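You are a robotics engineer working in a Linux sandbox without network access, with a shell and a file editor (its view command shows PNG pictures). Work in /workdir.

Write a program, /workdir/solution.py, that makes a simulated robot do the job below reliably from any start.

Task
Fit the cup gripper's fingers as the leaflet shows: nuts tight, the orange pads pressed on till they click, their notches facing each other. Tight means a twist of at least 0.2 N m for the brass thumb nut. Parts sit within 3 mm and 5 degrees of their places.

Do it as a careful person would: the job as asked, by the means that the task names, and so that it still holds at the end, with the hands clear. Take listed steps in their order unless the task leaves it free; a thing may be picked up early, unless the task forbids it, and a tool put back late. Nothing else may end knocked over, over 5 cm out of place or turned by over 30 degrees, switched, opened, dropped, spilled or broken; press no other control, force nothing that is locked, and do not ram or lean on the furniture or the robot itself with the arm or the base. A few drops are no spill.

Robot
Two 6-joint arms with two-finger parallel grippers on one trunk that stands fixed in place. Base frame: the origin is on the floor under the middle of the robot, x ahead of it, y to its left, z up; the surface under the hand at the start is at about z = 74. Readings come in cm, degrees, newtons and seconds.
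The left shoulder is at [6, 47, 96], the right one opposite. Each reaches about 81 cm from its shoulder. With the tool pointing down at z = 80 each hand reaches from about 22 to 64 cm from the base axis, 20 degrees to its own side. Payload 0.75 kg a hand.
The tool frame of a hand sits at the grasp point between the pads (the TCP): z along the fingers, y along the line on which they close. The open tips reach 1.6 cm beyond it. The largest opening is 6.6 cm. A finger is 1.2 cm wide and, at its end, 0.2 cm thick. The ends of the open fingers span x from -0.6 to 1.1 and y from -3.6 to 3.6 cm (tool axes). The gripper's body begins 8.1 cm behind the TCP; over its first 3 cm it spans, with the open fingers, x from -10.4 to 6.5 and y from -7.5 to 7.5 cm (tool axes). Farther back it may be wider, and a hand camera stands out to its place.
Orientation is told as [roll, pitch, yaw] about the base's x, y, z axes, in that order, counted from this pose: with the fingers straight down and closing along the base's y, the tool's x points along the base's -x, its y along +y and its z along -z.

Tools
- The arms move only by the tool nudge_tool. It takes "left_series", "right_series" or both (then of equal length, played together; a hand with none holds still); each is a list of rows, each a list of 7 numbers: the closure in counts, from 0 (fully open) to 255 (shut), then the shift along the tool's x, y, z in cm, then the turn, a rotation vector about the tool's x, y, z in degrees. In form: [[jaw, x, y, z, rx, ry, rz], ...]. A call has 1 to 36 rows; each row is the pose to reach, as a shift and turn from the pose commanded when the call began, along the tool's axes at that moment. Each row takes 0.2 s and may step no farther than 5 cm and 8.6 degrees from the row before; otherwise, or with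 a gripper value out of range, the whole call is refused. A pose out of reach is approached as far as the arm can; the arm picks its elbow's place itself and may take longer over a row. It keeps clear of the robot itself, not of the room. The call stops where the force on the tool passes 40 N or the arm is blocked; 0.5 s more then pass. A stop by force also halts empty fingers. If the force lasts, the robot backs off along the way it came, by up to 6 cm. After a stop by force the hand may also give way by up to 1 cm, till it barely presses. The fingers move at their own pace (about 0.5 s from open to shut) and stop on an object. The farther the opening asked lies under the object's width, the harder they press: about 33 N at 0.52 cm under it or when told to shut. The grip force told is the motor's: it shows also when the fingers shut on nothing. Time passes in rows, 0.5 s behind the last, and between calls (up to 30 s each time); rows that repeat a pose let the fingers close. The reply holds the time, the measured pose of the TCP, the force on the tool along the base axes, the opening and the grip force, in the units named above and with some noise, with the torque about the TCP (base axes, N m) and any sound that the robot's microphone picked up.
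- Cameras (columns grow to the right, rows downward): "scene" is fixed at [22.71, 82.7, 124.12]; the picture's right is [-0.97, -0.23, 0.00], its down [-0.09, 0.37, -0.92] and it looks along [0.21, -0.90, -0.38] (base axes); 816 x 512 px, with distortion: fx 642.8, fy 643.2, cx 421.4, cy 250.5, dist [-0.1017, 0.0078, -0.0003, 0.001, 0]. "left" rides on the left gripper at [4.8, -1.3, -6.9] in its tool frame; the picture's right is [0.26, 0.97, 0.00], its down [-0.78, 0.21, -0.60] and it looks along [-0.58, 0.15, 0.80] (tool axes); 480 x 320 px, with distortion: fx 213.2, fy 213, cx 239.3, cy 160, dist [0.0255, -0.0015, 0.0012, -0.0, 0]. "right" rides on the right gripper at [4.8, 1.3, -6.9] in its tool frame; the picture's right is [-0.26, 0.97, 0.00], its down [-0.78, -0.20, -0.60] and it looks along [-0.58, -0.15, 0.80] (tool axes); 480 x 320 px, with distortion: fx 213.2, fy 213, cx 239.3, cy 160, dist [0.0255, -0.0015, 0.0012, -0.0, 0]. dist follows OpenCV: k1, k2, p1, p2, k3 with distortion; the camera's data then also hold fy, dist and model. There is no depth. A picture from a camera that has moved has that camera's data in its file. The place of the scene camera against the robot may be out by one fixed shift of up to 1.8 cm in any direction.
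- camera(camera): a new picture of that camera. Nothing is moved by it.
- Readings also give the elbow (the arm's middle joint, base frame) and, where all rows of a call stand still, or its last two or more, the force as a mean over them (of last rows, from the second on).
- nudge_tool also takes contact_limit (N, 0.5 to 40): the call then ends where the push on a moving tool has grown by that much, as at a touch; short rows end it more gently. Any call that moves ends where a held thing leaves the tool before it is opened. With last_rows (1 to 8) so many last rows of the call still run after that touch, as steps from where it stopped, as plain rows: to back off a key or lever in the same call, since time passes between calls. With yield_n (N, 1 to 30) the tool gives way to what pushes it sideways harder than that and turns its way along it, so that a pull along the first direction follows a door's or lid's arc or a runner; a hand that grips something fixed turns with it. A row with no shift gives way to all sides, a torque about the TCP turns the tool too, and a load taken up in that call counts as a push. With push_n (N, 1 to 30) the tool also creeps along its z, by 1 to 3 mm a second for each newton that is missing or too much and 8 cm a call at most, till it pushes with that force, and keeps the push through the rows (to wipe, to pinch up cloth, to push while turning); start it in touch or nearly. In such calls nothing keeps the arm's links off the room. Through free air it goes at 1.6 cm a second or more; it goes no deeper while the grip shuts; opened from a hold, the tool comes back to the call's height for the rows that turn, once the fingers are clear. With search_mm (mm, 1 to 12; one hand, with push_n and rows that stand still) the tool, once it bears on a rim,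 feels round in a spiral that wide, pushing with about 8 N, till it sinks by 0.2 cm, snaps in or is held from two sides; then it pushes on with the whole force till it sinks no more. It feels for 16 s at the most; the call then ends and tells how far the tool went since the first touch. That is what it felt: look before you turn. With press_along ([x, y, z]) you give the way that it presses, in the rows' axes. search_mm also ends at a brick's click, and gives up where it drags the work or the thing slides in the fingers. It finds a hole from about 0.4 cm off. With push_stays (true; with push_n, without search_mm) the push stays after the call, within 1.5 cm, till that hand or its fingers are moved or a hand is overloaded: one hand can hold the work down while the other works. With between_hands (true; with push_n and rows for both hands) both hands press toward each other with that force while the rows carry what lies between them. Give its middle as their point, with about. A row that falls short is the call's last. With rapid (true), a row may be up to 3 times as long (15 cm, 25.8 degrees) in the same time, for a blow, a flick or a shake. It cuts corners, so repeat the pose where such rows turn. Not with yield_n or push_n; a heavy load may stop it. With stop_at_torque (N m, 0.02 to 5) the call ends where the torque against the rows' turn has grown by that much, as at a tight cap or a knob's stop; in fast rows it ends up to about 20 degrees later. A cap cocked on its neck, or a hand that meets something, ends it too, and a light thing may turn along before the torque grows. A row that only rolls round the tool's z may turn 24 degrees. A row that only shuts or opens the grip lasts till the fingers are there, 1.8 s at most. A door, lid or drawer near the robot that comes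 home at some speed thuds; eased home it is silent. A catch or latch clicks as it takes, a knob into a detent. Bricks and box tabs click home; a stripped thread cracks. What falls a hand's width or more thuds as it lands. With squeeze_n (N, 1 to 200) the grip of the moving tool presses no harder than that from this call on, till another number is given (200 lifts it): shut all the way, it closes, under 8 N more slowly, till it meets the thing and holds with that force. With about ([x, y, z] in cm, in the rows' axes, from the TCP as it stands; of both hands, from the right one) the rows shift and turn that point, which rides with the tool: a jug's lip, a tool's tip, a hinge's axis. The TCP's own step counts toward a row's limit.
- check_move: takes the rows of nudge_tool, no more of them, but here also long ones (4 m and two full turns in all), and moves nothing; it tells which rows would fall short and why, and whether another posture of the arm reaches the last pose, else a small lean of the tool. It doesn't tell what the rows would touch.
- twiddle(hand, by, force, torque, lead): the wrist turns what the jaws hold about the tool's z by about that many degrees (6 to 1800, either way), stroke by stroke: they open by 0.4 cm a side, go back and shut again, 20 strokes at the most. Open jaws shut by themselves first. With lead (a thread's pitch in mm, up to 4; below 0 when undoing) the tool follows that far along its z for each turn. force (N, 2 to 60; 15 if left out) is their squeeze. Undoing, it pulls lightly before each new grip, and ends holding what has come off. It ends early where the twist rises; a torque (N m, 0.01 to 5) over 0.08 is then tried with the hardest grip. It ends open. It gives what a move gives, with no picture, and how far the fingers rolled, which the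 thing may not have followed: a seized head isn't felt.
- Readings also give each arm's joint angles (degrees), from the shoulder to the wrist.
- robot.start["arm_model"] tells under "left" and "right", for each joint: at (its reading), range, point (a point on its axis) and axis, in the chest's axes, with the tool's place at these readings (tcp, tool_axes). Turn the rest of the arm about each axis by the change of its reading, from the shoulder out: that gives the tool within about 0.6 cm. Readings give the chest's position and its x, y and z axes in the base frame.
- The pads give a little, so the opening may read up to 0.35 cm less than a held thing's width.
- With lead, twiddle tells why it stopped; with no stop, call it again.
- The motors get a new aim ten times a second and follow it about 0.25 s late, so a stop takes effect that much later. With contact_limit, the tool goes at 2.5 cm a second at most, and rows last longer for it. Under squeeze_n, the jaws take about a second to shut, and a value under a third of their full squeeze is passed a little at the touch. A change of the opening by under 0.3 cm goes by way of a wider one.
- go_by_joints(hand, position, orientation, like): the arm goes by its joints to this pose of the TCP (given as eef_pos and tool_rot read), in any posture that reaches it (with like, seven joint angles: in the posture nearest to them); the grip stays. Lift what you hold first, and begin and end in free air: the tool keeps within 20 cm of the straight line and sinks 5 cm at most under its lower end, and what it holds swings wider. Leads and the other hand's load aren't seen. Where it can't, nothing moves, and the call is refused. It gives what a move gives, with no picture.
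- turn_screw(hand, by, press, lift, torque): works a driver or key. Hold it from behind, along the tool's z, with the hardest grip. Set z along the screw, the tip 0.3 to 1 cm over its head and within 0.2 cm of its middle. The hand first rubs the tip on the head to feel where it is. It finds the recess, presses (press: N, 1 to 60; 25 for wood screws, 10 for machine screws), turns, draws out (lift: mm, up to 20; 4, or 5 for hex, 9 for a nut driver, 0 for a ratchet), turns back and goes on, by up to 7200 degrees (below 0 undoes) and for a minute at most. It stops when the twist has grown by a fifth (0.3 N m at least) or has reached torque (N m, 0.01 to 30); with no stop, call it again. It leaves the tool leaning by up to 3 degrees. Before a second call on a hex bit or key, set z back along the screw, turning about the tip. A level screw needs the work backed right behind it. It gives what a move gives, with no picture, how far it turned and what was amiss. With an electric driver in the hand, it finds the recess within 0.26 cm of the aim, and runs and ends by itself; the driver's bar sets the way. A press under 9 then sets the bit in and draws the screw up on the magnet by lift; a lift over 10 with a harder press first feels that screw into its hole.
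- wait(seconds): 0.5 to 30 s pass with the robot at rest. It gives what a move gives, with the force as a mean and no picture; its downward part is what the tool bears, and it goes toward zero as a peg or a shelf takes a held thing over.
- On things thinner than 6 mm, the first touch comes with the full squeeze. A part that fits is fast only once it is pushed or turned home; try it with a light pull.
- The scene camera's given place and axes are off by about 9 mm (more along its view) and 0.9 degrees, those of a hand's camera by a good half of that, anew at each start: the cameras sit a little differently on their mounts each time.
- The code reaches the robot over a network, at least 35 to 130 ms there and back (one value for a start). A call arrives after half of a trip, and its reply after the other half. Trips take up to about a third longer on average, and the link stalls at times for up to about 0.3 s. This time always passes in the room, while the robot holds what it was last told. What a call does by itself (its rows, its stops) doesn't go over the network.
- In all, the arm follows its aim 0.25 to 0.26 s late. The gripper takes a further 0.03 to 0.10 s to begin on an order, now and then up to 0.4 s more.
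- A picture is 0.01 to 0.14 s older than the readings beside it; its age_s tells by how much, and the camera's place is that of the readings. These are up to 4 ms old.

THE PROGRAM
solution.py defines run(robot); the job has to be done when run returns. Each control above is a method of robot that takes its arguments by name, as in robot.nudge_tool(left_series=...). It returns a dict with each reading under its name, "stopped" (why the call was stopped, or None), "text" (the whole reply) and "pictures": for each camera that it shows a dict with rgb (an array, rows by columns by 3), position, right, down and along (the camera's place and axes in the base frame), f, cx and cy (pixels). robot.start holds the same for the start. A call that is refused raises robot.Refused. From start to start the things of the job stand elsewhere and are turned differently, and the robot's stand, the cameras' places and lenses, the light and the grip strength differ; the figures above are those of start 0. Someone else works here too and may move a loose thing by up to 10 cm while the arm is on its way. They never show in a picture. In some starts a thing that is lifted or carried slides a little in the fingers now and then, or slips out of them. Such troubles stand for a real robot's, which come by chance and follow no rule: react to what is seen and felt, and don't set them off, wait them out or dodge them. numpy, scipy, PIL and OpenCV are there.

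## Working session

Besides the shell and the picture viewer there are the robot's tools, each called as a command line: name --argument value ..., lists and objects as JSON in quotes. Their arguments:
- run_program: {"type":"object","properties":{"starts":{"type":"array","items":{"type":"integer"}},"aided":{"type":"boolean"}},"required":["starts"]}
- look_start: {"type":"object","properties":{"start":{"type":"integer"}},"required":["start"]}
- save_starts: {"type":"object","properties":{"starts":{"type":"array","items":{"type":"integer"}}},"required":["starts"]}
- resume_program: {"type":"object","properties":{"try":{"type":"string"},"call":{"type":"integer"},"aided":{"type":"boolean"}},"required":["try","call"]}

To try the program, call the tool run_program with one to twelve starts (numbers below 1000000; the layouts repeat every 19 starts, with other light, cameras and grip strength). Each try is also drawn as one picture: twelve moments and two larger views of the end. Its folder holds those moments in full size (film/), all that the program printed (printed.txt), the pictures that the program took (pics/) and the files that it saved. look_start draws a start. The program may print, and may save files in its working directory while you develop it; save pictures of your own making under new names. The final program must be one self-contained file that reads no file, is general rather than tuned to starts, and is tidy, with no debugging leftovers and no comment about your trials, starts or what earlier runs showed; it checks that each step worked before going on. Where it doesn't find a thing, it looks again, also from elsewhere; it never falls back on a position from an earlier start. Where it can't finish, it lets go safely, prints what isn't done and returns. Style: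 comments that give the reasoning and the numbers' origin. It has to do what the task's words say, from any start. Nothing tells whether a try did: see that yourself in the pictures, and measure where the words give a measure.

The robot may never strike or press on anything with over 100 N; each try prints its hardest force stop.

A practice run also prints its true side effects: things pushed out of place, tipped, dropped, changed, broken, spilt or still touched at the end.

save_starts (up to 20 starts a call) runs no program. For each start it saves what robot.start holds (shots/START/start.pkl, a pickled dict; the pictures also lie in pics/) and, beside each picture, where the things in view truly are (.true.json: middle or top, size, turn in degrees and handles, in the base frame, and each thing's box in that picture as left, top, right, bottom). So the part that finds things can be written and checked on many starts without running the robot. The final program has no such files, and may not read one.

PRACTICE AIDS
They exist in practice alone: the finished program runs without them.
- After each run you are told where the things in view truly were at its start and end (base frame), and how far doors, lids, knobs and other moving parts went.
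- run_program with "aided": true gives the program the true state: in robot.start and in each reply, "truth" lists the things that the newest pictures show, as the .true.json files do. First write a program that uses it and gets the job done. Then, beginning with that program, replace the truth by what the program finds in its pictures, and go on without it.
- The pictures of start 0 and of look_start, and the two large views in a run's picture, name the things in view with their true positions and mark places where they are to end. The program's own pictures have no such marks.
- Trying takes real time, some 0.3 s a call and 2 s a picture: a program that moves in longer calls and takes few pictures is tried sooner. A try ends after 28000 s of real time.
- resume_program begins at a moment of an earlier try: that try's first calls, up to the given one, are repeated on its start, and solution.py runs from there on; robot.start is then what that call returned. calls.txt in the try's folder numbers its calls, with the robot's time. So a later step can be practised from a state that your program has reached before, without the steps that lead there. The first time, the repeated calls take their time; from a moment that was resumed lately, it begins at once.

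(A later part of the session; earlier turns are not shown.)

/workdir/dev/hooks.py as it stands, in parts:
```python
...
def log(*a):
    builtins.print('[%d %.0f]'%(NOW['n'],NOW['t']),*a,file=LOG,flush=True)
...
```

run_program --starts '[20,22,24,25,28,32,35,37]' --aided true

```text
start 20: the program ran to its end; ended at 2023 s after 736 calls; force stops 0; side effects: none; picture: runs/026_start20/film.png
truly, at the start (base frame, cm): steel dowel middle [42.4, -2.5, 76.2], turned -83.0 degrees; gripper finger middle [34.4, -1.5, 78.0], turned -86.0 degrees; steel dowel middle [32.6, 32.9, 76.2], turned 15.0 degrees; gripper finger middle [54.6, -3.7, 78.0], turned 2.0 degrees; brass thumb nut middle [54.9, 21.1, 74.8], turned -117.0 degrees; finger pad middle [43.3, -19.6, 75.5], turned -100.0 degrees; brass thumb nut middle [36.9, 28.3, 74.8], turned 177.0 degrees; finger pad middle [27.6, 3.0, 75.5], turned 29.0 degrees; dowel block middle [41.8, 34.5, 75.1], turned -90.0 degrees; red coupler middle [44.4, 66.5, 74.9], turned 0.0 degrees
truly, at the end (base frame, cm): steel dowel middle [50.5, 2.0, 74.6], turned -87.0 degrees; gripper finger middle [29.8, 17.6, 78.0], turned -120.0 degrees; steel dowel middle [45.3, 6.8, 84.6], turned 45.0 degrees; gripper finger middle [23.6, -13.9, 78.0], turned -120.0 degrees; brass thumb nut middle [35.9, -11.8, 75.4], turned -30.0 degrees; finger pad middle [43.3, -19.6, 75.5], turned -100.0 degrees; brass thumb nut middle [36.9, 28.3, 74.8], turned 177.0 degrees; finger pad middle [27.6, 3.0, 75.5], turned 29.0 degrees; scrap tray middle [41.3, -43.0, 75.6], turned -90.0 degrees; dowel block middle [41.8, 34.5, 75.1], turned -90.0 degrees; leaflet middle [71.7, 14.6, 87.3], turned -89.0 degrees
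Trying again, since dropped on purpose
Trying again, since dropped on purpose
Trying again, since dropped on purpose
Trying again, since dropped on purpose
Trying again, since something may have been moved
Trying again, since something may have been moved
Trying again, since something may have been moved
ol(**{self.hand + "_series": rows}, **options))
              ~~~~~~~~~~~~~~~~~~~~~^^^^^^^^^^^^^^^^^^^^^^^^^^^^^^^^^^^^^^^^^^^^
  File "solution.py", line 1991, in call
    if NOW['t']>LIMIT: raise SystemExit('time limit')
                       ^^^^^^^^^^^^^^^^^^^^^^^^^^^^^^
SystemExit: time limit

start 22: the program ran to its end; ended at 1903 s after 705 calls; force stops 0; side effects: none; picture: runs/026_start22/film.png
truly, at the start (base frame, cm): steel dowel middle [43.5, -15.0, 76.2], turned -140.0 degrees; gripper finger middle [45.8, -33.4, 78.0], turned -29.0 degrees; steel dowel middle [59.6, 26.3, 76.2], turned -134.0 degrees; gripper finger middle [35.6, -20.2, 78.0], turned 1.0 degrees; brass thumb nut middle [34.5, -11.7, 74.8], turned 47.0 degrees; finger pad middle [36.2, 4.7, 75.5], turned -119.0 degrees; brass thumb nut middle [27.6, -12.0, 74.8], turned -100.0 degrees; finger pad middle [39.0, 10.9, 75.5], turned 139.0 degrees; dowel block middle [46.8, 19.5, 75.1], turned -90.0 degrees
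truly, at the end (base frame, cm): steel dowel middle [61.4, -4.7, 74.6], turned 112.0 degrees; gripper finger middle [45.8, -33.4, 78.0], turned -29.0 degrees; steel dowel middle [50.3, 4.2, 84.6], turned -166.0 degrees; gripper finger middle [28.5, -21.4, 78.0], turned -120.0 degrees; brass thumb nut middle [33.6, -7.0, 74.8], turned 107.0 degrees; finger pad middle [29.3, 10.6, 75.5], turned -127.0 degrees; brass thumb nut middle [27.6, -12.0, 74.8], turned -100.0 degrees; finger pad middle [33.3, 21.0, 75.5], turned 150.0 degrees; scrap tray middle [46.3, -58.0, 75.6], turned -90.0 degrees
Trying again, since dropped on purpose
Trying again, since the pad is not where it was
Trying again, since dropped on purpose
Trying again, since dropped on purpose
Trying again, since dropped on purpose
Trying again, since something may have been moved
Trying again, since something may have been moved
Trying again, since something may have been moved
Giving up, since the dowels don't get any nearer to their places
Not done: dowel (right), finger (left), finger (right), nut (left), nut (right), pad (left), pad (right)

start 24: the program ran to its end; ended at 2004 s after 795 calls; force stops 0; side effects: none; picture: runs/026_start24/film.png
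truly, at the start (base frame, cm): steel dowel middle [42.5, 0.7, 76.2], turned -48.0 degrees; gripper finger middle [44.7, -19.5, 78.0], turned -85.0 degrees; steel dowel middle [41.9, 4.0, 76.2], turned -118.0 degrees; gripper finger middle [60.8, -28.0, 78.0], turned -91.0 degrees; brass thumb nut middle [55.7, -31.2, 74.8], turned -13.0 degrees; finger pad middle [54.2, -39.4, 75.5], turned -71.0 degrees; brass thumb nut middle [43.0, -5.9, 74.8], turned 170.0 degrees; finger pad middle [47.8, 1.6, 75.5], turned -89.0 degrees; dowel block middle [51.8, 9.5, 75.1], turned -90.0 degrees; red coupler middle [54.4, 41.5, 74.9], turned 0.0 degrees
truly, at the end (base frame, cm): gripper finger middle [55.3, -4.2, 88.0], turned 91.0 degrees; steel dowel middle [55.3, -18.2, 84.6], turned -139.0 degrees; gripper finger middle [68.2, -9.1, 78.8], turned 84.0 degrees; brass thumb nut middle [40.0, -10.2, 74.8], turned -23.0 degrees; finger pad middle [54.2, -39.4, 75.5], turned -71.0 degrees; brass thumb nut middle [32.5, -14.7, 74.8], turned 22.0 degrees; finger pad middle [40.2, 7.3, 75.5], turned -103.0 degrees; dowel block middle [51.8, 9.5, 75.1], turned -90.0 degrees; leaflet middle [81.3, -11.9, 87.3], turned -89.0 degrees
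Trying again, since dropped on purpose
Trying again, since dropped on purpose
Trying again, since no finger is to be found
Trying again, since something may have been moved
Trying again, since dropped on purpose
Trying again, since dropped on purpose
ol(**{self.hand + "_series": rows}, **options))
              ~~~~~~~~~~~~~~~~~~~~~^^^^^^^^^^^^^^^^^^^^^^^^^^^^^^^^^^^^^^^^^^^^
  File "solution.py", line 1991, in call
    if NOW['t']>LIMIT: raise SystemExit('time limit')
                       ^^^^^^^^^^^^^^^^^^^^^^^^^^^^^^
SystemExit: time limit

start 25: the program did not end by itself; ended at 279 s after 107 calls; force stops 0; side effects: gp dowel0 on the floor; picture: runs/026_start25/film.png
truly, at the start (base frame, cm): steel dowel middle [41.2, 20.1, 76.2], turned -120.0 degrees; gripper finger middle [36.8, -19.1, 78.0], turned -118.0 degrees; steel dowel middle [62.2, 30.9, 76.2], turned 44.0 degrees; gripper finger middle [39.4, 11.5, 78.0], turned -38.0 degrees; brass thumb nut middle [55.8, 17.9, 74.8], turned 15.0 degrees; finger pad middle [44.8, -6.2, 75.5], turned -113.0 degrees; brass thumb nut middle [48.8, -28.0, 74.8], turned 163.0 degrees; finger pad middle [41.5, 32.3, 75.5], turned -45.0 degrees; dowel block middle [51.8, 24.5, 75.1], turned -90.0 degrees
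truly, at the end (base frame, cm): gripper finger middle [36.8, -19.1, 78.0], turned -118.0 degrees; steel dowel middle [62.2, 30.9, 76.2], turned 44.0 degrees; gripper finger middle [39.4, 11.5, 78.0], turned -38.0 degrees; brass thumb nut middle [55.8, 17.9, 74.8], turned 15.0 degrees; finger pad middle [44.8, -6.2, 75.5], turned -113.0 degrees; brass thumb nut middle [48.8, -28.0, 74.8], turned 163.0 degrees; finger pad middle [41.5, 32.3, 75.5], turned -45.0 degrees; dowel block middle [51.8, 24.5, 75.1], turned -90.0 degrees; leaflet middle [76.5, 11.7, 87.3], turned -96.0 degrees
Trying again, since dropped on purpose
Trying again, since the dowel has been moved

start 28: the program ran to its end; ended at 1794 s after 654 calls; force stops 0; side effects: none; picture: runs/026_start28/film.png
truly, at the start (base frame, cm): steel dowel middle [37.7, -11.3, 76.2], turned -139.0 degrees; gripper finger middle [62.0, -16.0, 78.0], turned -22.0 degrees; steel dowel middle [37.0, 26.6, 76.2], turned -7.0 degrees; gripper finger middle [30.3, -0.7, 78.0], turned -54.0 degrees; brass thumb nut middle [41.8, -10.1, 74.8], turned 13.0 degrees; finger pad middle [34.8, -32.5, 75.5], turned 172.0 degrees; brass thumb nut middle [41.6, -22.6, 74.8], turned 156.0 degrees; finger pad middle [29.9, 10.5, 75.5], turned -163.0 degrees; dowel block middle [46.8, 19.5, 75.1], turned -90.0 degrees
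truly, at the end (base frame, cm): steel dowel middle [50.3, 4.2, 84.6], turned -81.0 degrees; gripper finger middle [62.0, -16.0, 78.0], turned -22.0 degrees; gripper finger middle [30.3, -0.7, 78.0], turned -54.0 degrees; brass thumb nut middle [32.0, -16.2, 74.8], turned -99.0 degrees; finger pad middle [34.8, -32.5, 75.5], turned 172.0 degrees; brass thumb nut middle [41.6, -22.6, 74.8], turned 156.0 degrees; finger pad middle [35.7, 6.3, 75.5], turned -60.0 degrees; red coupler middle [49.4, 51.5, 74.9], turned 0.0 degrees; scrap tray middle [46.3, -58.0, 75.6], turned -90.0 degrees
Trying again, since dropped on purpose
Trying again, since something may have been moved
Trying again, since the grip on the dowel missed
Trying again, since the grip on the dowel missed
Trying again, since something may have been moved
Trying again, since dropped on purpose
Trying again, since dropped on purpose
Giving up, since the dowels don't get any nearer to their places
Not done: dowel (right), finger (left), finger (right), nut (left), nut (right), pad (left), pad (right)

start 32: the program ran to its end; ended at 2001 s after 839 calls; force stops 0; side effects: none; picture: runs/026_start32/film.png
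truly, at the start (base frame, cm): steel dowel middle [54.0, 15.4, 76.2], turned 136.0 degrees; gripper finger middle [40.6, -33.0, 78.0], turned 147.0 degrees; steel dowel middle [26.0, 7.0, 76.2], turned -50.0 degrees; gripper finger middle [34.8, 9.3, 78.0], turned -156.0 degrees; brass thumb nut middle [34.5, -20.9, 74.8], turned -19.0 degrees; finger pad middle [35.6, -13.1, 75.5], turned -124.0 degrees; brass thumb nut middle [24.4, 11.8, 74.8], turned 88.0 degrees; finger pad middle [30.6, 25.3, 75.5], turned 7.0 degrees; dowel block middle [41.8, 19.5, 75.1], turned -90.0 degrees; leaflet middle [67.7, -12.7, 87.3], turned -95.0 degrees
truly, at the end (base frame, cm): steel dowel middle [52.8, 8.2, 74.6], turned 31.0 degrees; gripper finger middle [45.3, 5.8, 88.0], turned 91.0 degrees; gripper finger middle [45.3, -9.7, 88.0], turned -90.0 degrees; brass thumb nut middle [28.1, -9.3, 75.4], turned -19.0 degrees; finger pad middle [34.5, 0.7, 75.5], turned -119.0 degrees; brass thumb nut middle [24.4, 11.8, 74.8], turned 88.0 degrees; finger pad middle [30.6, 25.3, 75.5], turned 7.0 degrees; dowel block middle [41.8, 19.5, 75.1], turned -90.0 degrees; scrap tray middle [41.3, -58.0, 75.6], turned -90.0 degrees
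Trying again, since dropped on purpose
Trying again, since dropped on purpose
Trying again, since dropped on purpose
Trying again, since dropped on purpose
Trying again, since dropped on purpose
ol(**{self.hand + "_series": rows}, **options))
              ~~~~~~~~~~~~~~~~~~~~~^^^^^^^^^^^^^^^^^^^^^^^^^^^^^^^^^^^^^^^^^^^^
  File "solution.py", line 1991, in call
    if NOW['t']>LIMIT: raise SystemExit('time limit')
                       ^^^^^^^^^^^^^^^^^^^^^^^^^^^^^^
SystemExit: time limit

start 35: the program ran to its end; ended at 1929 s after 762 calls; force stops 0; side effects: gp dowel1 is still touched; picture: runs/026_start35/film.png
truly, at the start (base frame, cm): steel dowel middle [40.4, 24.4, 76.2], turned 134.0 degrees; gripper finger middle [41.4, -9.3, 78.0], turned 13.0 degrees; steel dowel middle [41.1, 30.8, 76.2], turned 83.0 degrees; gripper finger middle [40.6, 14.7, 78.0], turned -124.0 degrees; brass thumb nut middle [56.4, -17.8, 74.8], turned -169.0 degrees; finger pad middle [40.6, -2.1, 75.5], turned 23.0 degrees; brass thumb nut middle [44.7, -19.9, 74.8], turned 23.0 degrees; finger pad middle [32.0, 1.1, 75.5], turned 48.0 degrees; dowel block middle [51.8, 24.5, 75.1], turned -90.0 degrees
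truly, at the end (base frame, cm): steel dowel middle [55.3, -3.2, 84.6], turned -134.0 degrees; gripper finger middle [41.4, -9.3, 78.0], turned 13.0 degrees; gripper finger middle [37.1, 11.5, 75.6], turned 30.0 degrees; brass thumb nut middle [56.4, -17.8, 74.8], turned -169.0 degrees; finger pad middle [33.5, -20.6, 75.5], turned -150.0 degrees; brass thumb nut middle [44.7, -19.9, 74.8], turned 23.0 degrees; finger pad middle [32.0, 1.1, 75.5], turned 48.0 degrees; scrap tray middle [51.3, -53.0, 75.6], turned -90.0 degrees; red coupler middle [54.4, 56.5, 74.9], turned 0.0 degrees
Trying again, since dropped on purpose
Trying again, since dropped on purpose
Trying again, since stopped in row 9 (left hand): the held thing left the tool; the commanded pose is now the measured one
Trying again, since dropped on purpose
Trying again, since the finger has slipped out
Trying again, since the finger has slipped out
Giving up, since the dowels don't get any nearer to their places
Not done: dowel (right), finger (left), finger (right), nut (left), nut (right), pad (left), pad (right)

start 37: the program ran to its end; ended at 1446 s after 620 calls; force stops 0; side effects: none; picture: runs/026_start37/film.png
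truly, at the start (base frame, cm): steel dowel middle [36.1, 12.3, 76.2], turned -112.0 degrees; gripper finger middle [44.0, 7.1, 78.0], turned -47.0 degrees; steel dowel middle [46.5, -4.2, 76.2], turned 125.0 degrees; gripper finger middle [63.7, 30.3, 78.0], turned 154.0 degrees; brass thumb nut middle [49.5, -20.1, 74.8], turned 10.0 degrees; finger pad middle [42.6, -9.1, 75.5], turned 130.0 degrees; brass thumb nut middle [38.2, -17.8, 74.8], turned -133.0 degrees; finger pad middle [32.4, -2.1, 75.5], turned -141.0 degrees; dowel block middle [51.8, 24.5, 75.1], turned -90.0 degrees
truly, at the end (base frame, cm): steel dowel middle [55.3, 9.2, 84.6], turned -121.0 degrees; gripper finger middle [55.3, -4.8, 88.0], turned -89.0 degrees; gripper finger middle [55.4, 10.7, 88.0], turned 90.0 degrees; brass thumb nut middle [55.3, 14.0, 86.7], turned -58.0 degrees; finger pad middle [55.3, 6.2, 92.1], turned 89.0 degrees; brass thumb nut middle [55.3, -8.0, 86.7], turned -18.0 degrees; finger pad middle [55.3, -0.3, 92.1], turned -89.0 degrees; scrap tray middle [51.3, -53.0, 75.6], turned -90.0 degrees
Trying again, since dropped on purpose
Trying again, since no clear way for the right hand
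Trying again, since no clear way for the right hand
Trying again, since no clear way for the right hand
Trying again, since no clear way for the right hand
Trying again, since no clear way for the right hand
Trying again, since dropped on purpose
Trying again, since dropped on purpose
Trying again, since dropped on purpose
Trying again, since no clear way for the left hand
Trying again, since no clear way for the left hand
Trying again, since no clear way for the left hand
Trying again, since no clear way for the left hand
Trying again, since dropped on purpose
Trying again, since dropped on purpose
Done: dowels and fingers seated, nuts tightened, pads clicked on.
```

```bash
cd /workdir/runs; cat > ../dev/sum.sh <<'E'
#!/bin/bash
# sum.sh run_start [first last] : compact story of a run
awk -v a=${2:-0} -v b=${3:-9999} '{n=substr($1,2)+0} (n>=a && n<=b)' /workdir/runs/$1/log.txt | grep -E "\] (= (${PAT:-DROP|pick|found|notfound|forget|rethink|inserted|inspect})|!! [^a]|real)" | sed -E 's/ +/ /g; s/pinch \[[^]]*\]//; s/station None/SEAT/; s/station .*/st/; s/skew 0 //; s/^\[([0-9]+) [0-9]+\] =?/\1/; s/\[ /[/g; s/([0-9]\.[0-9])[0-9]/\1/g; s/Trying again, since//' | cut -c1-${W:-150}
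E
chmod +x ../dev/sum.sh; for s in 20 22 25; do echo "--- $s"; ../dev/sum.sh 026_start$s | head -48; done
```

```text
--- 20
29 pick right dowel [43.2 -2.4 76.2 ] [0. 0. 0.] TRUE [42.4, -2.5, 76.2] -83.0 0 cost 1.8  1.2 lean 30 SEAT
42 DROP dowel right [44.0 1.9 97.3] [-1.8 -3.7 76.8] TRUE [43.3, 2.0, 97.4] -80.0 4
44!!  dropped on purpose
44 forget dowel right [44.0 1.9 97.3] [-1.8 -3.7 76.8]
79 found dowel [51.3 1.9 74.5] [-0.1 90. -176.8] TRUE [50.5, 2.0, 74.6] -87.0 90
79 pick left dowel [33.4 32.8 76.1] [0. 0.1 0. ] TRUE [32.6, 32.9, 76.2] 15.0 0 cost 0.3  1.2 lean 7 SEAT
107 inserted dowel [46.1 6.7 84.6] [0.1 -0.1 135. ] TRUE [45.3, 6.8, 84.6] 45.0 0 [0.1 0.0 0.1]
107 pick right finger [55.3 -3.6 78. ] [-0.1 0.1 2.3] TRUE [54.6, -3.7, 78.0] 2.0 0 cost 1.3  1.4 lean 15 st
120 DROP finger right [52.1 -4.5 88.4] [-3.2 -3.7 25.8] TRUE [51.3, -4.5, 88.4] 26.0 5
122!!  dropped on purpose
122 forget finger right [52.1 -4.5 88.4] [-3.2 -3.7 25.8]
153 found finger [56.0 -5.4 78.0] [-0.2 0.1 70.1] TRUE [55.2, -5.5, 78.0] 70.0 0
153 pick right finger [56.0 -5.4 78.0] [-0.2 0.1 70.1] TRUE [55.2, -5.5, 78.0] 70.0 0 cost 1.1  3.2 lean 22 st
174 pick left finger [35.1 -1.4 77.9] [0.2 -0.2 -86.2] TRUE [34.4, -1.5, 78.0] -86.0 0 cost 0.3  1.4 lean 8 st
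194 pick left nut [55.6 21.1 74.7] [0.2 -0.1 -0. ] TRUE [54.9, 21.1, 74.8] -117.0 0 cost 1.5  2.6 lean 7 st
204 DROP nut left [56.0 21.1 79.1] [0.2 -0.1 22.5] TRUE [55.1, 21.0, 79.2] -116.0 0
206!!  dropped on purpose
206 forget nut left [56.0 21.1 79.1] [0.2 -0.1 22.5] TRUE [54.4, 22.6, 75.4] -154.0 90
237 found nut [55.1 22.6 75.3] [178.7 90. -65.5] TRUE [54.4, 22.6, 75.4] -154.0 90
237 pick left nut [55.1 22.6 75.3] [178.7 90. -65.5] TRUE [54.4, 22.6, 75.4] -154.0 90 cost -1.1  2.6 lean 6 skew 1 st
259 pick left nut [33.8 9.8 75.3] [-179.7 90. -150.3] TRUE [33.0, 9.9, 75.4] 121.0 90 cost 0.5  2.6 lean 0 st
278 pick left nut [34.6 8.2 75.3] [-179.9 90. -150.1] TRUE [33.8, 8.3, 75.4] 120.0 90 cost 0.5  2.6 lean 7 st
299 pick left nut [34.6 8.3 75.3] [179.9 90. -149.9] TRUE [33.9, 8.4, 75.4] 120.0 90 cost 0.5  2.6 lean 7 st
313 DROP nut left [34.6 8. 78.4 ] [-16.3 -89.5 136.2] TRUE [33.9, 8.0, 78.4] 30.0 90
315!!  dropped on purpose
315 forget nut left [34.6 8. 78.4 ] [-16.3 -89.5 136.2] TRUE [33.9, 8.0, 75.4] 29.0 90
360 found nut [35.2 7.6 74.5] [-3.3 1.6 -0. ] TRUE [33.9, 8.0, 75.4] 29.0 90
360 pick left nut [35.2 7.6 74.5] [-3.3 1.6 -0. ] TRUE [33.9, 8.0, 75.4] 29.0 90 cost 1.2  2.6 lean 5 st
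381!!  something may have been moved
381 pick left nut [35.2 7.6 74.5] [-2.8 1.8 -0. ] TRUE [33.9, 8.0, 75.4] 29.0 90 cost 1.0  2.6 lean 5 st
397!!  something may have been moved
397 pick left nut [35.2 7.7 74.5] [-2.8 2.2 -0. ] TRUE [33.9, 8.0, 75.4] 29.0 90 cost 1.7  2.6 lean 4 st
420 forget nut [34.4 8.3 74.5] [-3. 1.8 -0. ] TRUE [33.9, 8.0, 75.4] 29.0 90
420!!  something may have been moved
447 found nut [34.6 8.0 75.3] [-0.9 90. -62.5] TRUE [33.9, 8.0, 75.4] 29.0 90
447 pick left nut [34.6 8.0 75.3] [-0.9 90. -62.5] TRUE [33.9, 8.0, 75.4] 29.0 90 cost 1.8  2.6 lean 23 st
466 pick right nut [33.1 -4.1 75.3] [-0.1 90. -59.9] TRUE [32.4, -4.2, 75.4] 30.0 90 cost 0.5  2.6 lean 0 st
488 pick right nut [35.7 -10. 75.3] [-0.1 90. -119.9] TRUE [34.9, -9.9, 75.4] -30.0 90 cost 0.9  2.6 lean 7 st
507 pick right nut [35.9 -9.9 75.3] [0.2 -90. 90.2] TRUE [35.2, -9.9, 75.4] 0.0 90 cost 0.3  2.6 lean 0 st
526 pick right nut [36.0 -10.1 75.3] [0.1 90. -120.1] TRUE [35.3, -10.1, 75.4] -30.0 90 cost 0.1  2.6 lean 0 st
545 pick right nut [36.2 -10.1 75.3] [0. -90. 60.] TRUE [35.5, -10.1, 75.4] -30.0 90 cost 0.1  2.6 lean 0 st
564 pick right nut [35.7 -9.8 75.3] [-0.1 -90. 60. ] TRUE [34.9, -9.8, 75.4] -30.0 90 cost 0.5  2.6 lean 7 st
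583 pick right nut [35.2 -10.0 75.3] [-0.3 90. -89.7] TRUE [34.4, -10.0, 75.4] 1.0 90 cost 0.2  2.6 lean 8 st
602 pick right nut [35.7 -11.5 75.3] [0.1 -90. 60. ] TRUE [34.8, -11.4, 75.4] -30.0 90 cost 0.2  2.6 lean 7 st
621 pick right nut [36.0 -11.3 75.3] [-0.1 90. -119.9] TRUE [35.2, -11.2, 75.4] -30.0 90 cost 0.9  2.6 lean 0 st
640 pick right nut [36.3 -11.4 75.3] [0.1 90. -120. ] TRUE [35.4, -11.3, 75.4] -31.0 90 cost 0.2  2.6 lean 7 st
659 pick right nut [36.3 -11.5 75.3] [0.2 -90. 60.2] TRUE [35.4, -11.5, 75.4] -30.0 90 cost 0.3  2.6 lean 8 st
678 pick right nut [35.8 -11.4 75.3] [-0.2 -90. 59.9] TRUE [35.0, -11.3, 75.4] -31.0 90 cost 0.3  2.6 lean 7 st
--- 22
28 pick left dowel [59.7 26.5 76.2 ] [0. 0. 0.] TRUE [59.6, 26.3, 76.2] -134.0 0 cost 0.6  1.2 lean 15 SEAT
58 inserted dowel [50.4 4.4 84.6 ] [-0.1 -0. -44.8] TRUE [50.3, 4.2, 84.6] -166.0 0 [0.0 0. 0.1 ]
58 pick right dowel [43.7 -14.7 76.1] [-0.1 -0.2 0. ] TRUE [43.5, -15.0, 76.2] -140.0 0 cost 0.3  1.2 lean 15 SEAT
71 DROP dowel right [49.8 -8.2 91.4] [0. 0.8 -134.6] TRUE [49.7, -8.6, 91.5] -132.0 0
73!!  dropped on purpose
73 forget dowel right [49.8 -8.2 91.4] [0. 0.8 -134.6]
106 found dowel [61.9 -4.2 74.5] [0.6 90. -157. ] TRUE [61.4, -4.7, 74.6] 112.0 90
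106 pick left pad [36.3 4.9 75.4] [-0.6 0.4 -120.3] TRUE [36.2, 4.7, 75.5] -119.0 0 cost 0.3  3.4 lean 1 st
115 forget pad [36.3 4.9 75.4] [-0.6 0.4 -120.3]
115!!  the pad is not where it was
143 found pad [29.4 10.8 75.4] [-0.1 0.2 -126.7] TRUE [29.3, 10.6, 75.5] -127.0 0
143 pick left pad [39.1 11.2 75.4] [-0.6 -0.4 138.8] TRUE [39.0, 10.9, 75.5] 139.0 0 cost 0.6  3.4 lean 7 st
163 pick left pad [37.7 6.1 75.5 ] [0. -0. 120.4] TRUE [37.7, 5.9, 75.5] 120.0 0 cost 0.4  3.4 lean 0 st
175 DROP pad left [37.7 8.2 84.7 ] [-0.1 2.4 125.1] TRUE [37.6, 8.1, 84.7] 125.0 3
177!!  dropped on purpose
177 forget pad left [37.7 8.2 84.7 ] [-0.1 2.4 125.1]
210 found pad [42.6 -0.6 75.8] [-0.3 16.2 151.7] TRUE [42.5, -0.9, 75.9] 151.0 16
210 pick left pad [42.6 -0.6 75.8] [-0.3 16.2 151.7] TRUE [42.5, -0.9, 75.9] 151.0 16 cost 0.6  3.4 lean 16 st
229 pick right nut [34.7 -11.4 74.7] [-0.1 -0.2 0. ] TRUE [34.5, -11.7, 74.8] 47.0 0 cost 0.5  2.6 lean 0 st
249 pick right nut [33.8 -6.9 74.8 ] [0. -0. -120.] TRUE [33.7, -7.2, 74.8] 53.0 0 cost 0.5  2.6 lean 7 st
268 pick right nut [33.7 -6.6 74.8 ] [0. -0. -120.] TRUE [33.6, -6.9, 74.8] 52.0 0 cost 0.6  2.6 lean 0 st
281 DROP nut right [33.4 -6.7 77.9] [-0.1 0.1 -119.6] TRUE [33.4, -7.0, 78.0] 52.0 1
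283!!  dropped on purpose
283 forget nut right [33.4 -6.7 77.9] [-0.1 0.1 -119.6] TRUE [33.4, -7.0, 74.8] 52.0 0
312 found nut [33.5 -6.7 74.7] [0. 0. 0.] TRUE [33.4, -7.0, 74.8] 52.0 0
312 pick right nut [33.5 -6.7 74.7] [0. 0. 0.] TRUE [33.4, -7.0, 74.8] 52.0 0 cost 0.5  2.6 lean 8 st
331 pick right nut [33.7 -6.7 74.8 ] [0. -0. -120.] TRUE [33.7, -7.0, 74.8] 51.0 0 cost 1.4  2.6 lean 7 st
350 pick right nut [33.6 -6.5 74.8 ] [0. -0. -120.] TRUE [33.6, -6.8, 74.8] 50.0 0 cost 0.6  2.6 lean 7 st
369 pick right nut [33.6 -6.8 74.8 ] [0. 0. 60.] TRUE [33.5, -7.0, 74.8] 58.0 0 cost 0.7  2.6 lean 7 st
388 pick right nut [33.8 -6.4 74.8 ] [0. -0. -120.] TRUE [33.8, -6.6, 74.8] 59.0 0 cost 0.8  2.6 lean 7 st
407 pick right nut [33.4 -6.8 74.8 ] [0. -0. -120.] TRUE [33.3, -7.0, 74.8] 65.0 0 cost 0.7  2.6 lean 7 st
417 DROP nut right [33.0 -7.2 79.7] [-0.2 -0.8 -118.6] TRUE [32.9, -7.4, 79.8] 66.0 1
419!!  dropped on purpose
419 forget nut right [33.0 -7.2 79.7] [-0.2 -0.8 -118.6]
446 found nut [30.0 -10.3 74.7] [-179.9 -0. 143.6] TRUE [29.9, -10.4, 74.8] -154.0 180
446 pick right finger [35.8 -20.0 77.9] [-0.2 0.1 1.7] TRUE [35.6, -20.2, 78.0] 1.0 0 cost 0.4  3.2 lean 7 st
466 pick right nut [30.0 -10.3 74.7] [-179.8 0.2 143.6] TRUE [29.9, -10.4, 74.8] -154.0 180 cost -0.7  2.6 lean 1 st
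485 pick right nut [33.7 -7. 74.8] [-180. 0. 150.] TRUE [33.5, -7.1, 74.8] -148.0 180 cost -0.7  2.6 lean 0 st
504 pick right nut [33.7 -6.9 74.8 ] [-180. -0. -165.] TRUE [33.6, -7.1, 74.8] -103.0 180 cost -0.7  2.6 lean 4 st
523 pick right nut [33.8 -6.5 74.8 ] [180. -0. -120.] TRUE [33.7, -6.7, 74.8] -56.0 180 cost -0.7  2.6 lean 0 st
542 pick right nut [33.5 -6.8 74.8 ] [-180. 0. -180.] TRUE [33.4, -7.0, 74.8] -116.0 180 cost -0.7  2.6 lean 1 st
561 pick right nut [33.6 -6.9 74.8 ] [180. 0. 30.] TRUE [33.5, -7.1, 74.8] 96.0 180 cost -0.7  2.6 lean 1 st
580 pick right nut [33.5 -6.9 74.8 ] [180. -0. -15.] TRUE [33.4, -7.0, 74.8] 50.0 180 cost -0.7  2.6 lean 1 st
599 pick right nut [33.6 -6.9 74.8 ] [180. -0. -30.] TRUE [33.4, -7.1, 74.8] 35.0 180 cost -0.7  2.6 lean 1 st
608!!  something may have been moved
608 pick right nut [33.6 -7.0 74.7] [180. -0.1 -30. ] TRUE [33.4, -7.1, 74.8] 35.0 180 cost -0.7  2.6 lean 1 st
628 pick right nut [33.6 -7.0 74.8 ] [-180. 0. 75.] TRUE [33.5, -7.2, 74.8] 139.0 180 cost -0.7  2.6 lean 1 st
647 pick right nut [33.7 -6.9 74.8 ] [180. 0. 45.] TRUE [33.6, -7.1, 74.8] 108.0 180 cost -0.7  2.6 lean 1 st
--- 25
30 pick left dowel [40.9 20.1 76.2 ] [0. 0. 0.] TRUE [41.2, 20.1, 76.2] -120.0 0 cost 2.2  1.2 lean 37 SEAT
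43 DROP dowel left [53.5 -1.0 94.4] [-0.9 1.9 119.4] TRUE [53.9, -0.9, 94.5] -45.0 2
45!!  dropped on purpose
45 forget dowel left [53.5 -1.0 94.4] [-0.9 1.9 119.4]
100 found dowel [51.6 -4.1 75.1] [-0.4 90. -18.3]
100 pick right dowel [51.6 -4.1 75.1] [-0.4 90. -18.3] cost 6.3  1.2 lean 30 SEAT
107!!  the dowel has been moved
```

```bash
cd /workdir/runs; grep -h "real " 026_start*/log.txt; tail -25 026_start25/log.txt | cut -c1-200; ls -la --time-style=full-iso 026_start25 | tail -12; cat 026_start25/printed.txt; tail -3 026_start25/calls.txt | cut -c1-300; ps aux --sort=-%cpu | head -5
```

```text
[736 2023] real 11229 s cpu 4529 s
[705 1903] real 10011 s cpu 3591 s
[795 2004] real 7606 s cpu 2029 s
[654 1794] real 9301 s cpu 3005 s
[839 2001] real 6546 s cpu 1555 s
[762 1929] real 8899 s cpu 2616 s
[620 1446] real 4839 s cpu 1141 s
[91 222]   pic l bo:521/0.84/0.7/1.1
[92 224]    nudge l 7  [49.01, 1.21, 88.74] F [4.4, -3.1, -1.5] M [0.02, 0.05, -0.07] w 6.54
[93 224]   pic l bo:581/0.90/0.7/0.5
[93 224]   search dowel 0.16 (array([52.31, -4.28, 75.19]), array([-1.,  0.,  0.]))
[94 231]    nudge l 19  [46.3, -3.64, 88.37] F [-7.7, 10.2, -0.3] M [-0.06, -0.02, 0.09] w 6.54
[95 231]   pic l bo:410/0.90/0.8/1.1 do:36/0.29/3.5/1.0
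[96 233]    nudge l 7  [51.32, -1.15, 89.54] F [4.2, -7.2, -0.7] M [-0.05, 0.04, 0.04] w 6.54
[97 233]   pic l bo:332/0.79/0.8/1.1
[98 239]    nudge l 22  [49.46, -1.85, 93.91] F [1.4, -1.8, -1.3] M [-0.04, -0.01, -0.08] w 6.54
[99 241]    nudge l 7  [49.24, -2.61, 88.62] F [-3.2, 4.0, 0.5] M [0.12, 0.0, 0.0] w 6.54
[100 241]   pic l bo:601/0.89/0.7/0.4 pa:51/0.48/0.3/0.9
[100 241] = confirm True dowel  [51.69 -4.19 75.18] [ -0.4  90.  -18.3]
[100 241] = found dowel  [51.69 -4.19 75.18] [ -0.4  90.  -18.3]
[100 241] = pick right dowel  [51.69 -4.19 75.18] [ -0.4  90.  -18.3] cost 6.3 pinch [0.  0.  3.6] 1.2 lean 30 skew 0 station None
[101 264]    nudge r 2  [36.89, -47.23, 115.46] F [1.4, -0.4, 0.7] M [0.01, 0.07, 0.01] w 2.5
[102 269]    nudge l 21  [37.01, 46.87, 115.04] F [1.9, -0.6, 2.4] M [-0.03, -0.06, 0.06] w 6.54
[103 274]    nudge r 22  [47.23, -1.79, 81.15] F [-3.7, -5.5, 1.3] M [-0.03, -0.01, -0.01] w 2.5
[104 274]   pic r bo:283/0.72/1.7/3.3 DO:51/0.41/1.7/0.4 DO:51/0.48/7.2/1.3 DO:51/0.54/10.1/2.1
[105 278]    nudge r 7  [40.51, -2.02, 86.1] F [3.7, 5.8, -1.7] M [-0.12, -0.06, 0.04] w 2.5
[106 279]    nudge r 2  [40.4, -2.0, 86.07] F [4.5, 6.2, -1.8] M [-0.1, -0.01, -0.04] w 6.59
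[107 279]   pic r bo:303/0.86/0.9/1.1 DO:36/0.41/1.1/0.6 DO:34/0.61/4.8/1.8
[107 279] = confirm True dowel  [52.51 -3.87 75.18] [ -0.5  90.  -17.5]
[107 279] !! Trying again, since the dowel has been moved
[107 279] !! at pick < g < g < advance < g < work
[107 279] == advance dowel cpu 132
-rw-r--r--  1 agent agent  106112 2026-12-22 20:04:38.288363013 +0000 fit_107_right.jpg
-rw-r--r--  1 agent agent   11390 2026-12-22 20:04:38.704362994 +0000 log.txt
drwxr-xr-x  2 agent agent    4096 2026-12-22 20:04:37.659882118 +0000 pics
-rw-r--r--  1 agent agent      84 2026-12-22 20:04:38.678708271 +0000 printed.txt
-rw-r--r--  1 agent agent 3291240 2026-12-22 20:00:33.495847090 +0000 search_064.pkl
-rw-r--r--  1 agent agent 1398977 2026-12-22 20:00:54.828373048 +0000 search_070.pkl
-rw-r--r--  1 agent agent 3286440 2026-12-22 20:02:01.752370043 +0000 search_089.pkl
-rw-r--r--  1 agent agent  937471 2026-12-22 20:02:19.936601505 +0000 search_093.pkl
-rw-r--r--  1 agent agent  114763 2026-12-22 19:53:54.571952609 +0000 solution.py
-rw-r--r--  1 agent agent  125908 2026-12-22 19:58:21.378428630 +0000 state_030.pkl
-rw-r--r--  1 agent agent  125970 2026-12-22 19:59:56.112409660 +0000 state_047.pkl
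-rw-r--r--  1 agent agent  177587 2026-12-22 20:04:38.704362994 +0000 state_107.pkl
Trying again, since dropped on purpose
Trying again, since the dowel has been moved
105 277.6 s nudge_tool
106 279.3 s nudge_tool
107 279.3 s camera
USER       PID %CPU %MEM    VSZ   RSS TTY      STAT START   TIME COMMAND
root      6300  0.7  0.0      0     0 ?        I    20:07   1:19 [kdamond.0]
root         1  0.4  0.3  66560 13504 ?        S<Ll 12:58   2:35 /process_api --firecracker-init --addr 0.0.0.0:2024 --max-ws-buffer-size 32768 --block-local-connections --log-vsock-port 5002 --control-vsock-port 5001 --listen-vsock-port 2024 --tcp-readiness-only --auth-required
root      6426  0.0  0.0      0     0 ?        I    22:44   0:00 [kworker/0:2-cgroup_pidlist_destroy]
```

```bash
free -m; dmesg 2>/dev/null | grep -iE "oom|killed" | tail -5; cd /workdir/runs; du -sh . ; df -h /workdir | tail -1; for s in 24 28; do echo "--- $s"; PAT="DROP|found|notfound|rethink|inserted|inspect" ../dev/sum.sh 026_start$s | head -30; done
```

```text
               total        used        free      shared  buff/cache   available
Mem:            3984         351        3259          13         608        3633
Swap:              0           0           0
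4.1G	.
/dev/vda        252G  5.7G   76G   8% /
--- 24
64 inserted dowel [55.8 -5.3 84.6 ] [-0. 0. 60.2] TRUE [55.3, -5.7, 84.6] -64.0 0 [0.0 -0. 0.0]
78 DROP dowel right [55.3 -18.4 91.2] [0.1 0. 30. ] TRUE [54.6, -19.0, 91.3] -144.0 0
80!!  dropped on purpose
120 inserted dowel [55.9 -17.8 84.6] [0.1 0.1 30.1] TRUE [55.3, -18.2, 84.6] -143.0 0 [0.0 0.0 0.1]
151 inserted finger [55.8 -3.8 87.9] [-0. -0. 90.7] TRUE [55.3, -4.2, 88.0] 91.0 0 [0.0 0.0 0.6]
164 DROP finger right [56.4 -20.7 96.4] [0.6 0.4 -89.7] TRUE [55.9, -21.0, 96.4] -90.0 1
166!!  dropped on purpose
234 notfound finger [([55.3, -4.2, 88.0], 91.0, 0), ([68.2, -9.1, 78.8], 84.0, 90)]
234!!  no finger is to be found
286 found finger [68.7 -8.7 78.8 ] [151.7 -89.6 -87.5] TRUE [68.2, -9.1, 78.8] 84.0 90
301!!  something may have been moved
327 found pad [40.7 7.5 75.5 ] [0.2 -0. -101.8] TRUE [40.2, 7.3, 75.5] -103.0 0
338 DROP nut right [43.3 -6.0 79.0] [-0.4 0.6 44.8] TRUE [42.9, -6.3, 79.0] 170.0 0
340!!  dropped on purpose
366 found nut [44.0 -5.3 74.8] [-0. -0. 0.] TRUE [43.5, -5.6, 74.8] 167.0 0
515 DROP nut right [40.6 -9.8 78.6] [0.1 -0.3 -134.1] TRUE [40.2, -10.1, 78.6] -32.0 0
517!!  dropped on purpose
547 found nut [40.5 -9.8 74.8] [-0. 0. -0.] TRUE [40.1, -10.1, 74.8] -32.0 0
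795real 7606 s cpu 2029 s
--- 28
42 DROP dowel left [49.5 6.3 98.8] [-2.6 3.4 103.9] TRUE [48.7, 6.0, 98.9] 127.0 4
44!!  dropped on purpose
72 found dowel [47.6 5.4 75.1] [-0.1 90. 0.3]
84!!  something may have been moved
92!!  the grip on the dowel missed
107!!  the grip on the dowel missed
119!!  something may have been moved
149 inserted dowel [51.0 4.4 84.6 ] [0.1 -0. -149.9] TRUE [50.3, 4.2, 84.6] -81.0 0 [0.0 0. 0.0]
183 DROP pad left [36.5 6.8 78.4] [0. -0.4 -60.3] TRUE [35.8, 6.6, 78.4] -61.0 0
185!!  dropped on purpose
205 rethink pad [36.6 6.6 75.5 ] [0. 0. -55.] TRUE [35.8, 6.6, 75.5] -61.0 0
209 found pad [36.5 6.8 75.5] [0.2 0. -59.7] TRUE [35.8, 6.6, 75.5] -61.0 0
432 DROP pad left [34.9 8.6 82.7] [0.3 -1.9 -48.6] TRUE [34.2, 8.3, 82.7] -48.0 1
434!!  dropped on purpose
462 found pad [35.2 8.6 75.5] [0.3 -0.1 -40.4] TRUE [34.6, 8.4, 75.5] -41.0 0
653!! Giving up, since the dowels don't get any nearer to their places
654!! Not done: dowel (right), finger (left), finger (right), nut (left), nut (right), pad (left), pad (right)
654real 9301 s cpu 3005 s
```

```bash
cd /workdir/runs; for s in 32 35 37; do echo "--- $s"; PAT="DROP|found|notfound|rethink|inserted|inspect" ../dev/sum.sh 026_start$s | grep -v "on purpose" | head -30; done
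```

```text
--- 32
44 DROP dowel left [45.7 4.5 89.0] [0.1 0.1 135.3] TRUE [44.9, 4.5, 89.0] 137.0 0
205 DROP pad right [31.8 -14.2 79.7] [-0.4 0.1 -119.1] TRUE [31.1, -14.2, 79.7] -119.0 0
231 found pad [31.7 -14.0 75.5] [-0.2 -0.1 -108. ] TRUE [30.9, -14.1, 75.5] -110.0 0
282 DROP pad right [31.7 -14.1 76.3] [-0.1 -0. -119.8] TRUE [30.9, -14.2, 76.4] -121.0 0
498 DROP nut right [29.3 -7.6 78.2] [0. -0. 60.3] TRUE [28.6, -7.7, 78.2] -35.0 0
528 found nut [28.9 -9.2 75.3] [-0.9 90. -107.4] TRUE [28.1, -9.3, 75.4] -19.0 90
669 found dowel [26.6 7.0 76.1] [-0.1 0. -0. ] TRUE [26.0, 7.0, 76.2] -50.0 0
697 inserted dowel [46.0 -8.1 84.6] [-0.1 -0. -135.1] TRUE [45.3, -8.2, 84.6] -119.0 0 [0.0 0.0 0.1 ]
712 DROP finger left [42.5 11.8 113.7] [-24.6 -21.8 34.3] TRUE [41.8, 11.7, 113.7] 34.0 32
746 found finger [24.5 17.4 75.5] [-90. -0. -162.6] TRUE [23.8, 17.4, 75.6] -163.0 90
799 inserted finger [46.0 5.8 87.9] [0.3 0.2 90.6] TRUE [45.3, 5.8, 88.0] 91.0 0 [0.0 0.0 0.7]
832 inserted finger [46.0 -9.6 87.9] [-0.2 0.2 -90. ] TRUE [45.3, -9.7, 88.0] -90.0 0 [0.1 0. 0.2]
839real 6546 s cpu 1555 s
--- 35
45 DROP dowel left [51.6 9.4 99.7] [12. 10.9 -85.3] TRUE [51.8, 9.1, 99.7] 167.0 16
81 found dowel [51.9 10.4 74.8] [0.7 86.7 -0.9]
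115 inserted dowel [55.1 -3.0 84.6 ] [-0.1 0.1 -60.2] TRUE [55.3, -3.2, 84.6] -134.0 0 [0.0 0. 0.1]
192 DROP finger left [32.4 17.8 82.6] [-0.2 -1. -166.7] TRUE [32.6, 17.5, 82.5] -167.0 0
224 found finger [32.4 17.9 78.0] [0.1 -0. -167.4] TRUE [32.6, 17.6, 78.0] -167.0 0
340!!  stopped in row 9 (left hand): the held thing left the tool; the commanded pose is now the measured one
364 found finger [32.4 19.9 78. ] [0.1 -0. -91.8] TRUE [32.6, 19.6, 78.0] -92.0 0
511 DROP finger left [33.7 15.5 81.4] [2.5 -1. 9.6] TRUE [33.9, 15.3, 81.4] 10.0 2
537 found finger [34.2 22.9 75.6] [-89.8 0. 0.1] TRUE [34.5, 22.6, 75.6] 0.0 90
586!!  the finger has slipped out
609 found finger [34.4 14.6 75.5] [-90.1 0.2 31. ] TRUE [34.7, 14.3, 75.6] 31.0 90
680!!  the finger has slipped out
704 found finger [34.3 13.8 75.6] [-89.7 0.1 40.7] TRUE [34.5, 13.4, 75.6] 41.0 90
761!! Giving up, since the dowels don't get any nearer to their places
762!! Not done: dowel (right), finger (left), finger (right), nut (left), nut (right), pad (left), pad (right)
762real 8899 s cpu 2616 s
--- 37
38 DROP dowel right [45.6 -4.4 79.9] [-0.3 0.9 14.8] TRUE [45.9, -4.5, 79.9] 125.0 1
68 found dowel [49.5 -6.3 74.5] [179.9 90. 106.7] TRUE [49.7, -6.6, 74.6] 18.0 90
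69!!  no clear way for the right hand
70!!  no clear way for the right hand
71!!  no clear way for the right hand
72!!  no clear way for the right hand
73!!  no clear way for the right hand
122 inserted dowel [55.1 -3.0 84.6 ] [0. -0. -134.8] TRUE [55.3, -3.2, 84.6] -98.0 0 [0.0 0. 0.0]
149 inserted dowel [55.1 9.3 84.6 ] [0. -0. 150.2] TRUE [55.3, 9.2, 84.6] -118.0 0 [0.0 0. 0.0]
160 DROP finger left [42.7 6.6 82.1] [-0.5 0.8 -46.1] TRUE [42.9, 6.6, 82.2] -46.0 1
185 found finger [38.3 2.3 75.5] [90.1 -0.1 -46.1] TRUE [38.6, 2.3, 75.6] -47.0 90
235 inserted finger [55.1 -4.5 87.9] [0. 0.2 -89. ] TRUE [55.3, -4.7, 88.0] -89.0 0 [0.0 0. 0.8]
266 inserted finger [55.1 11. 87.9] [0. -0.2 89.8] TRUE [55.3, 10.8, 88.0] 90.0 0 [0.0 0.0 0.4 ]
277 DROP nut right [38.0 -17.3 79.6] [-0.9 -1. -98. ] TRUE [38.1, -17.5, 79.7] -134.0 1
303 found nut [37.4 -17.8 74.8 ] [-0.1 -0.1 0. ] TRUE [37.6, -17.9, 74.8] -133.0 0
333 inserted nut [55.1 -7.8 86.7] [0. 0. -164.8] TRUE [55.3, -8.0, 86.7] -18.0 0 [0.0 0.8 0.0]
366 DROP nut left [52.7 14.5 98.1] [1. 2.6 163.4] TRUE [53.0, 14.4, 98.1] 82.0 2
397 found nut [53.0 13.1 74.7] [-180. 0.1 146.5] TRUE [53.3, 12.9, 74.8] 49.0 180
398!!  no clear way for the left hand
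399!!  no clear way for the left hand
423!!  no clear way for the left hand
424!!  no clear way for the left hand
472 inserted nut [55.1 14.1 86.7] [0. -0.1 0.2] TRUE [55.3, 14.0, 86.7] -58.0 0 [0.0 0.8 0.0]
487 DROP pad left [55.3 0.1 94.3] [-0.1 0.2 -88.7] TRUE [55.5, 0.0, 94.4] -89.0 0
526 inserted pad [55.1 -0.0 92.0] [-0.2 0.1 -89. ] TRUE [55.3, -0.3, 92.1] -89.0 0 [0.1 0.0 0.2 ]
558 DROP pad left [33.6 1.2 80.3] [0.1 -0.2 61.4] TRUE [33.8, 1.1, 80.4] 61.0 0
589 found pad [33.6 1.2 75.5] [0.1 0.3 59.6] TRUE [33.8, 1.2, 75.5] 61.0 0
619 inserted pad [55.1 6.3 92.0] [-0.1 0. 89.5] TRUE [55.3, 6.2, 92.1] 89.0 0 [0.1 0.0 0.1]
620!! Done: dowels and fingers seated, nuts tightened, pads clicked on.
620real 4839 s cpu 1141 s
```

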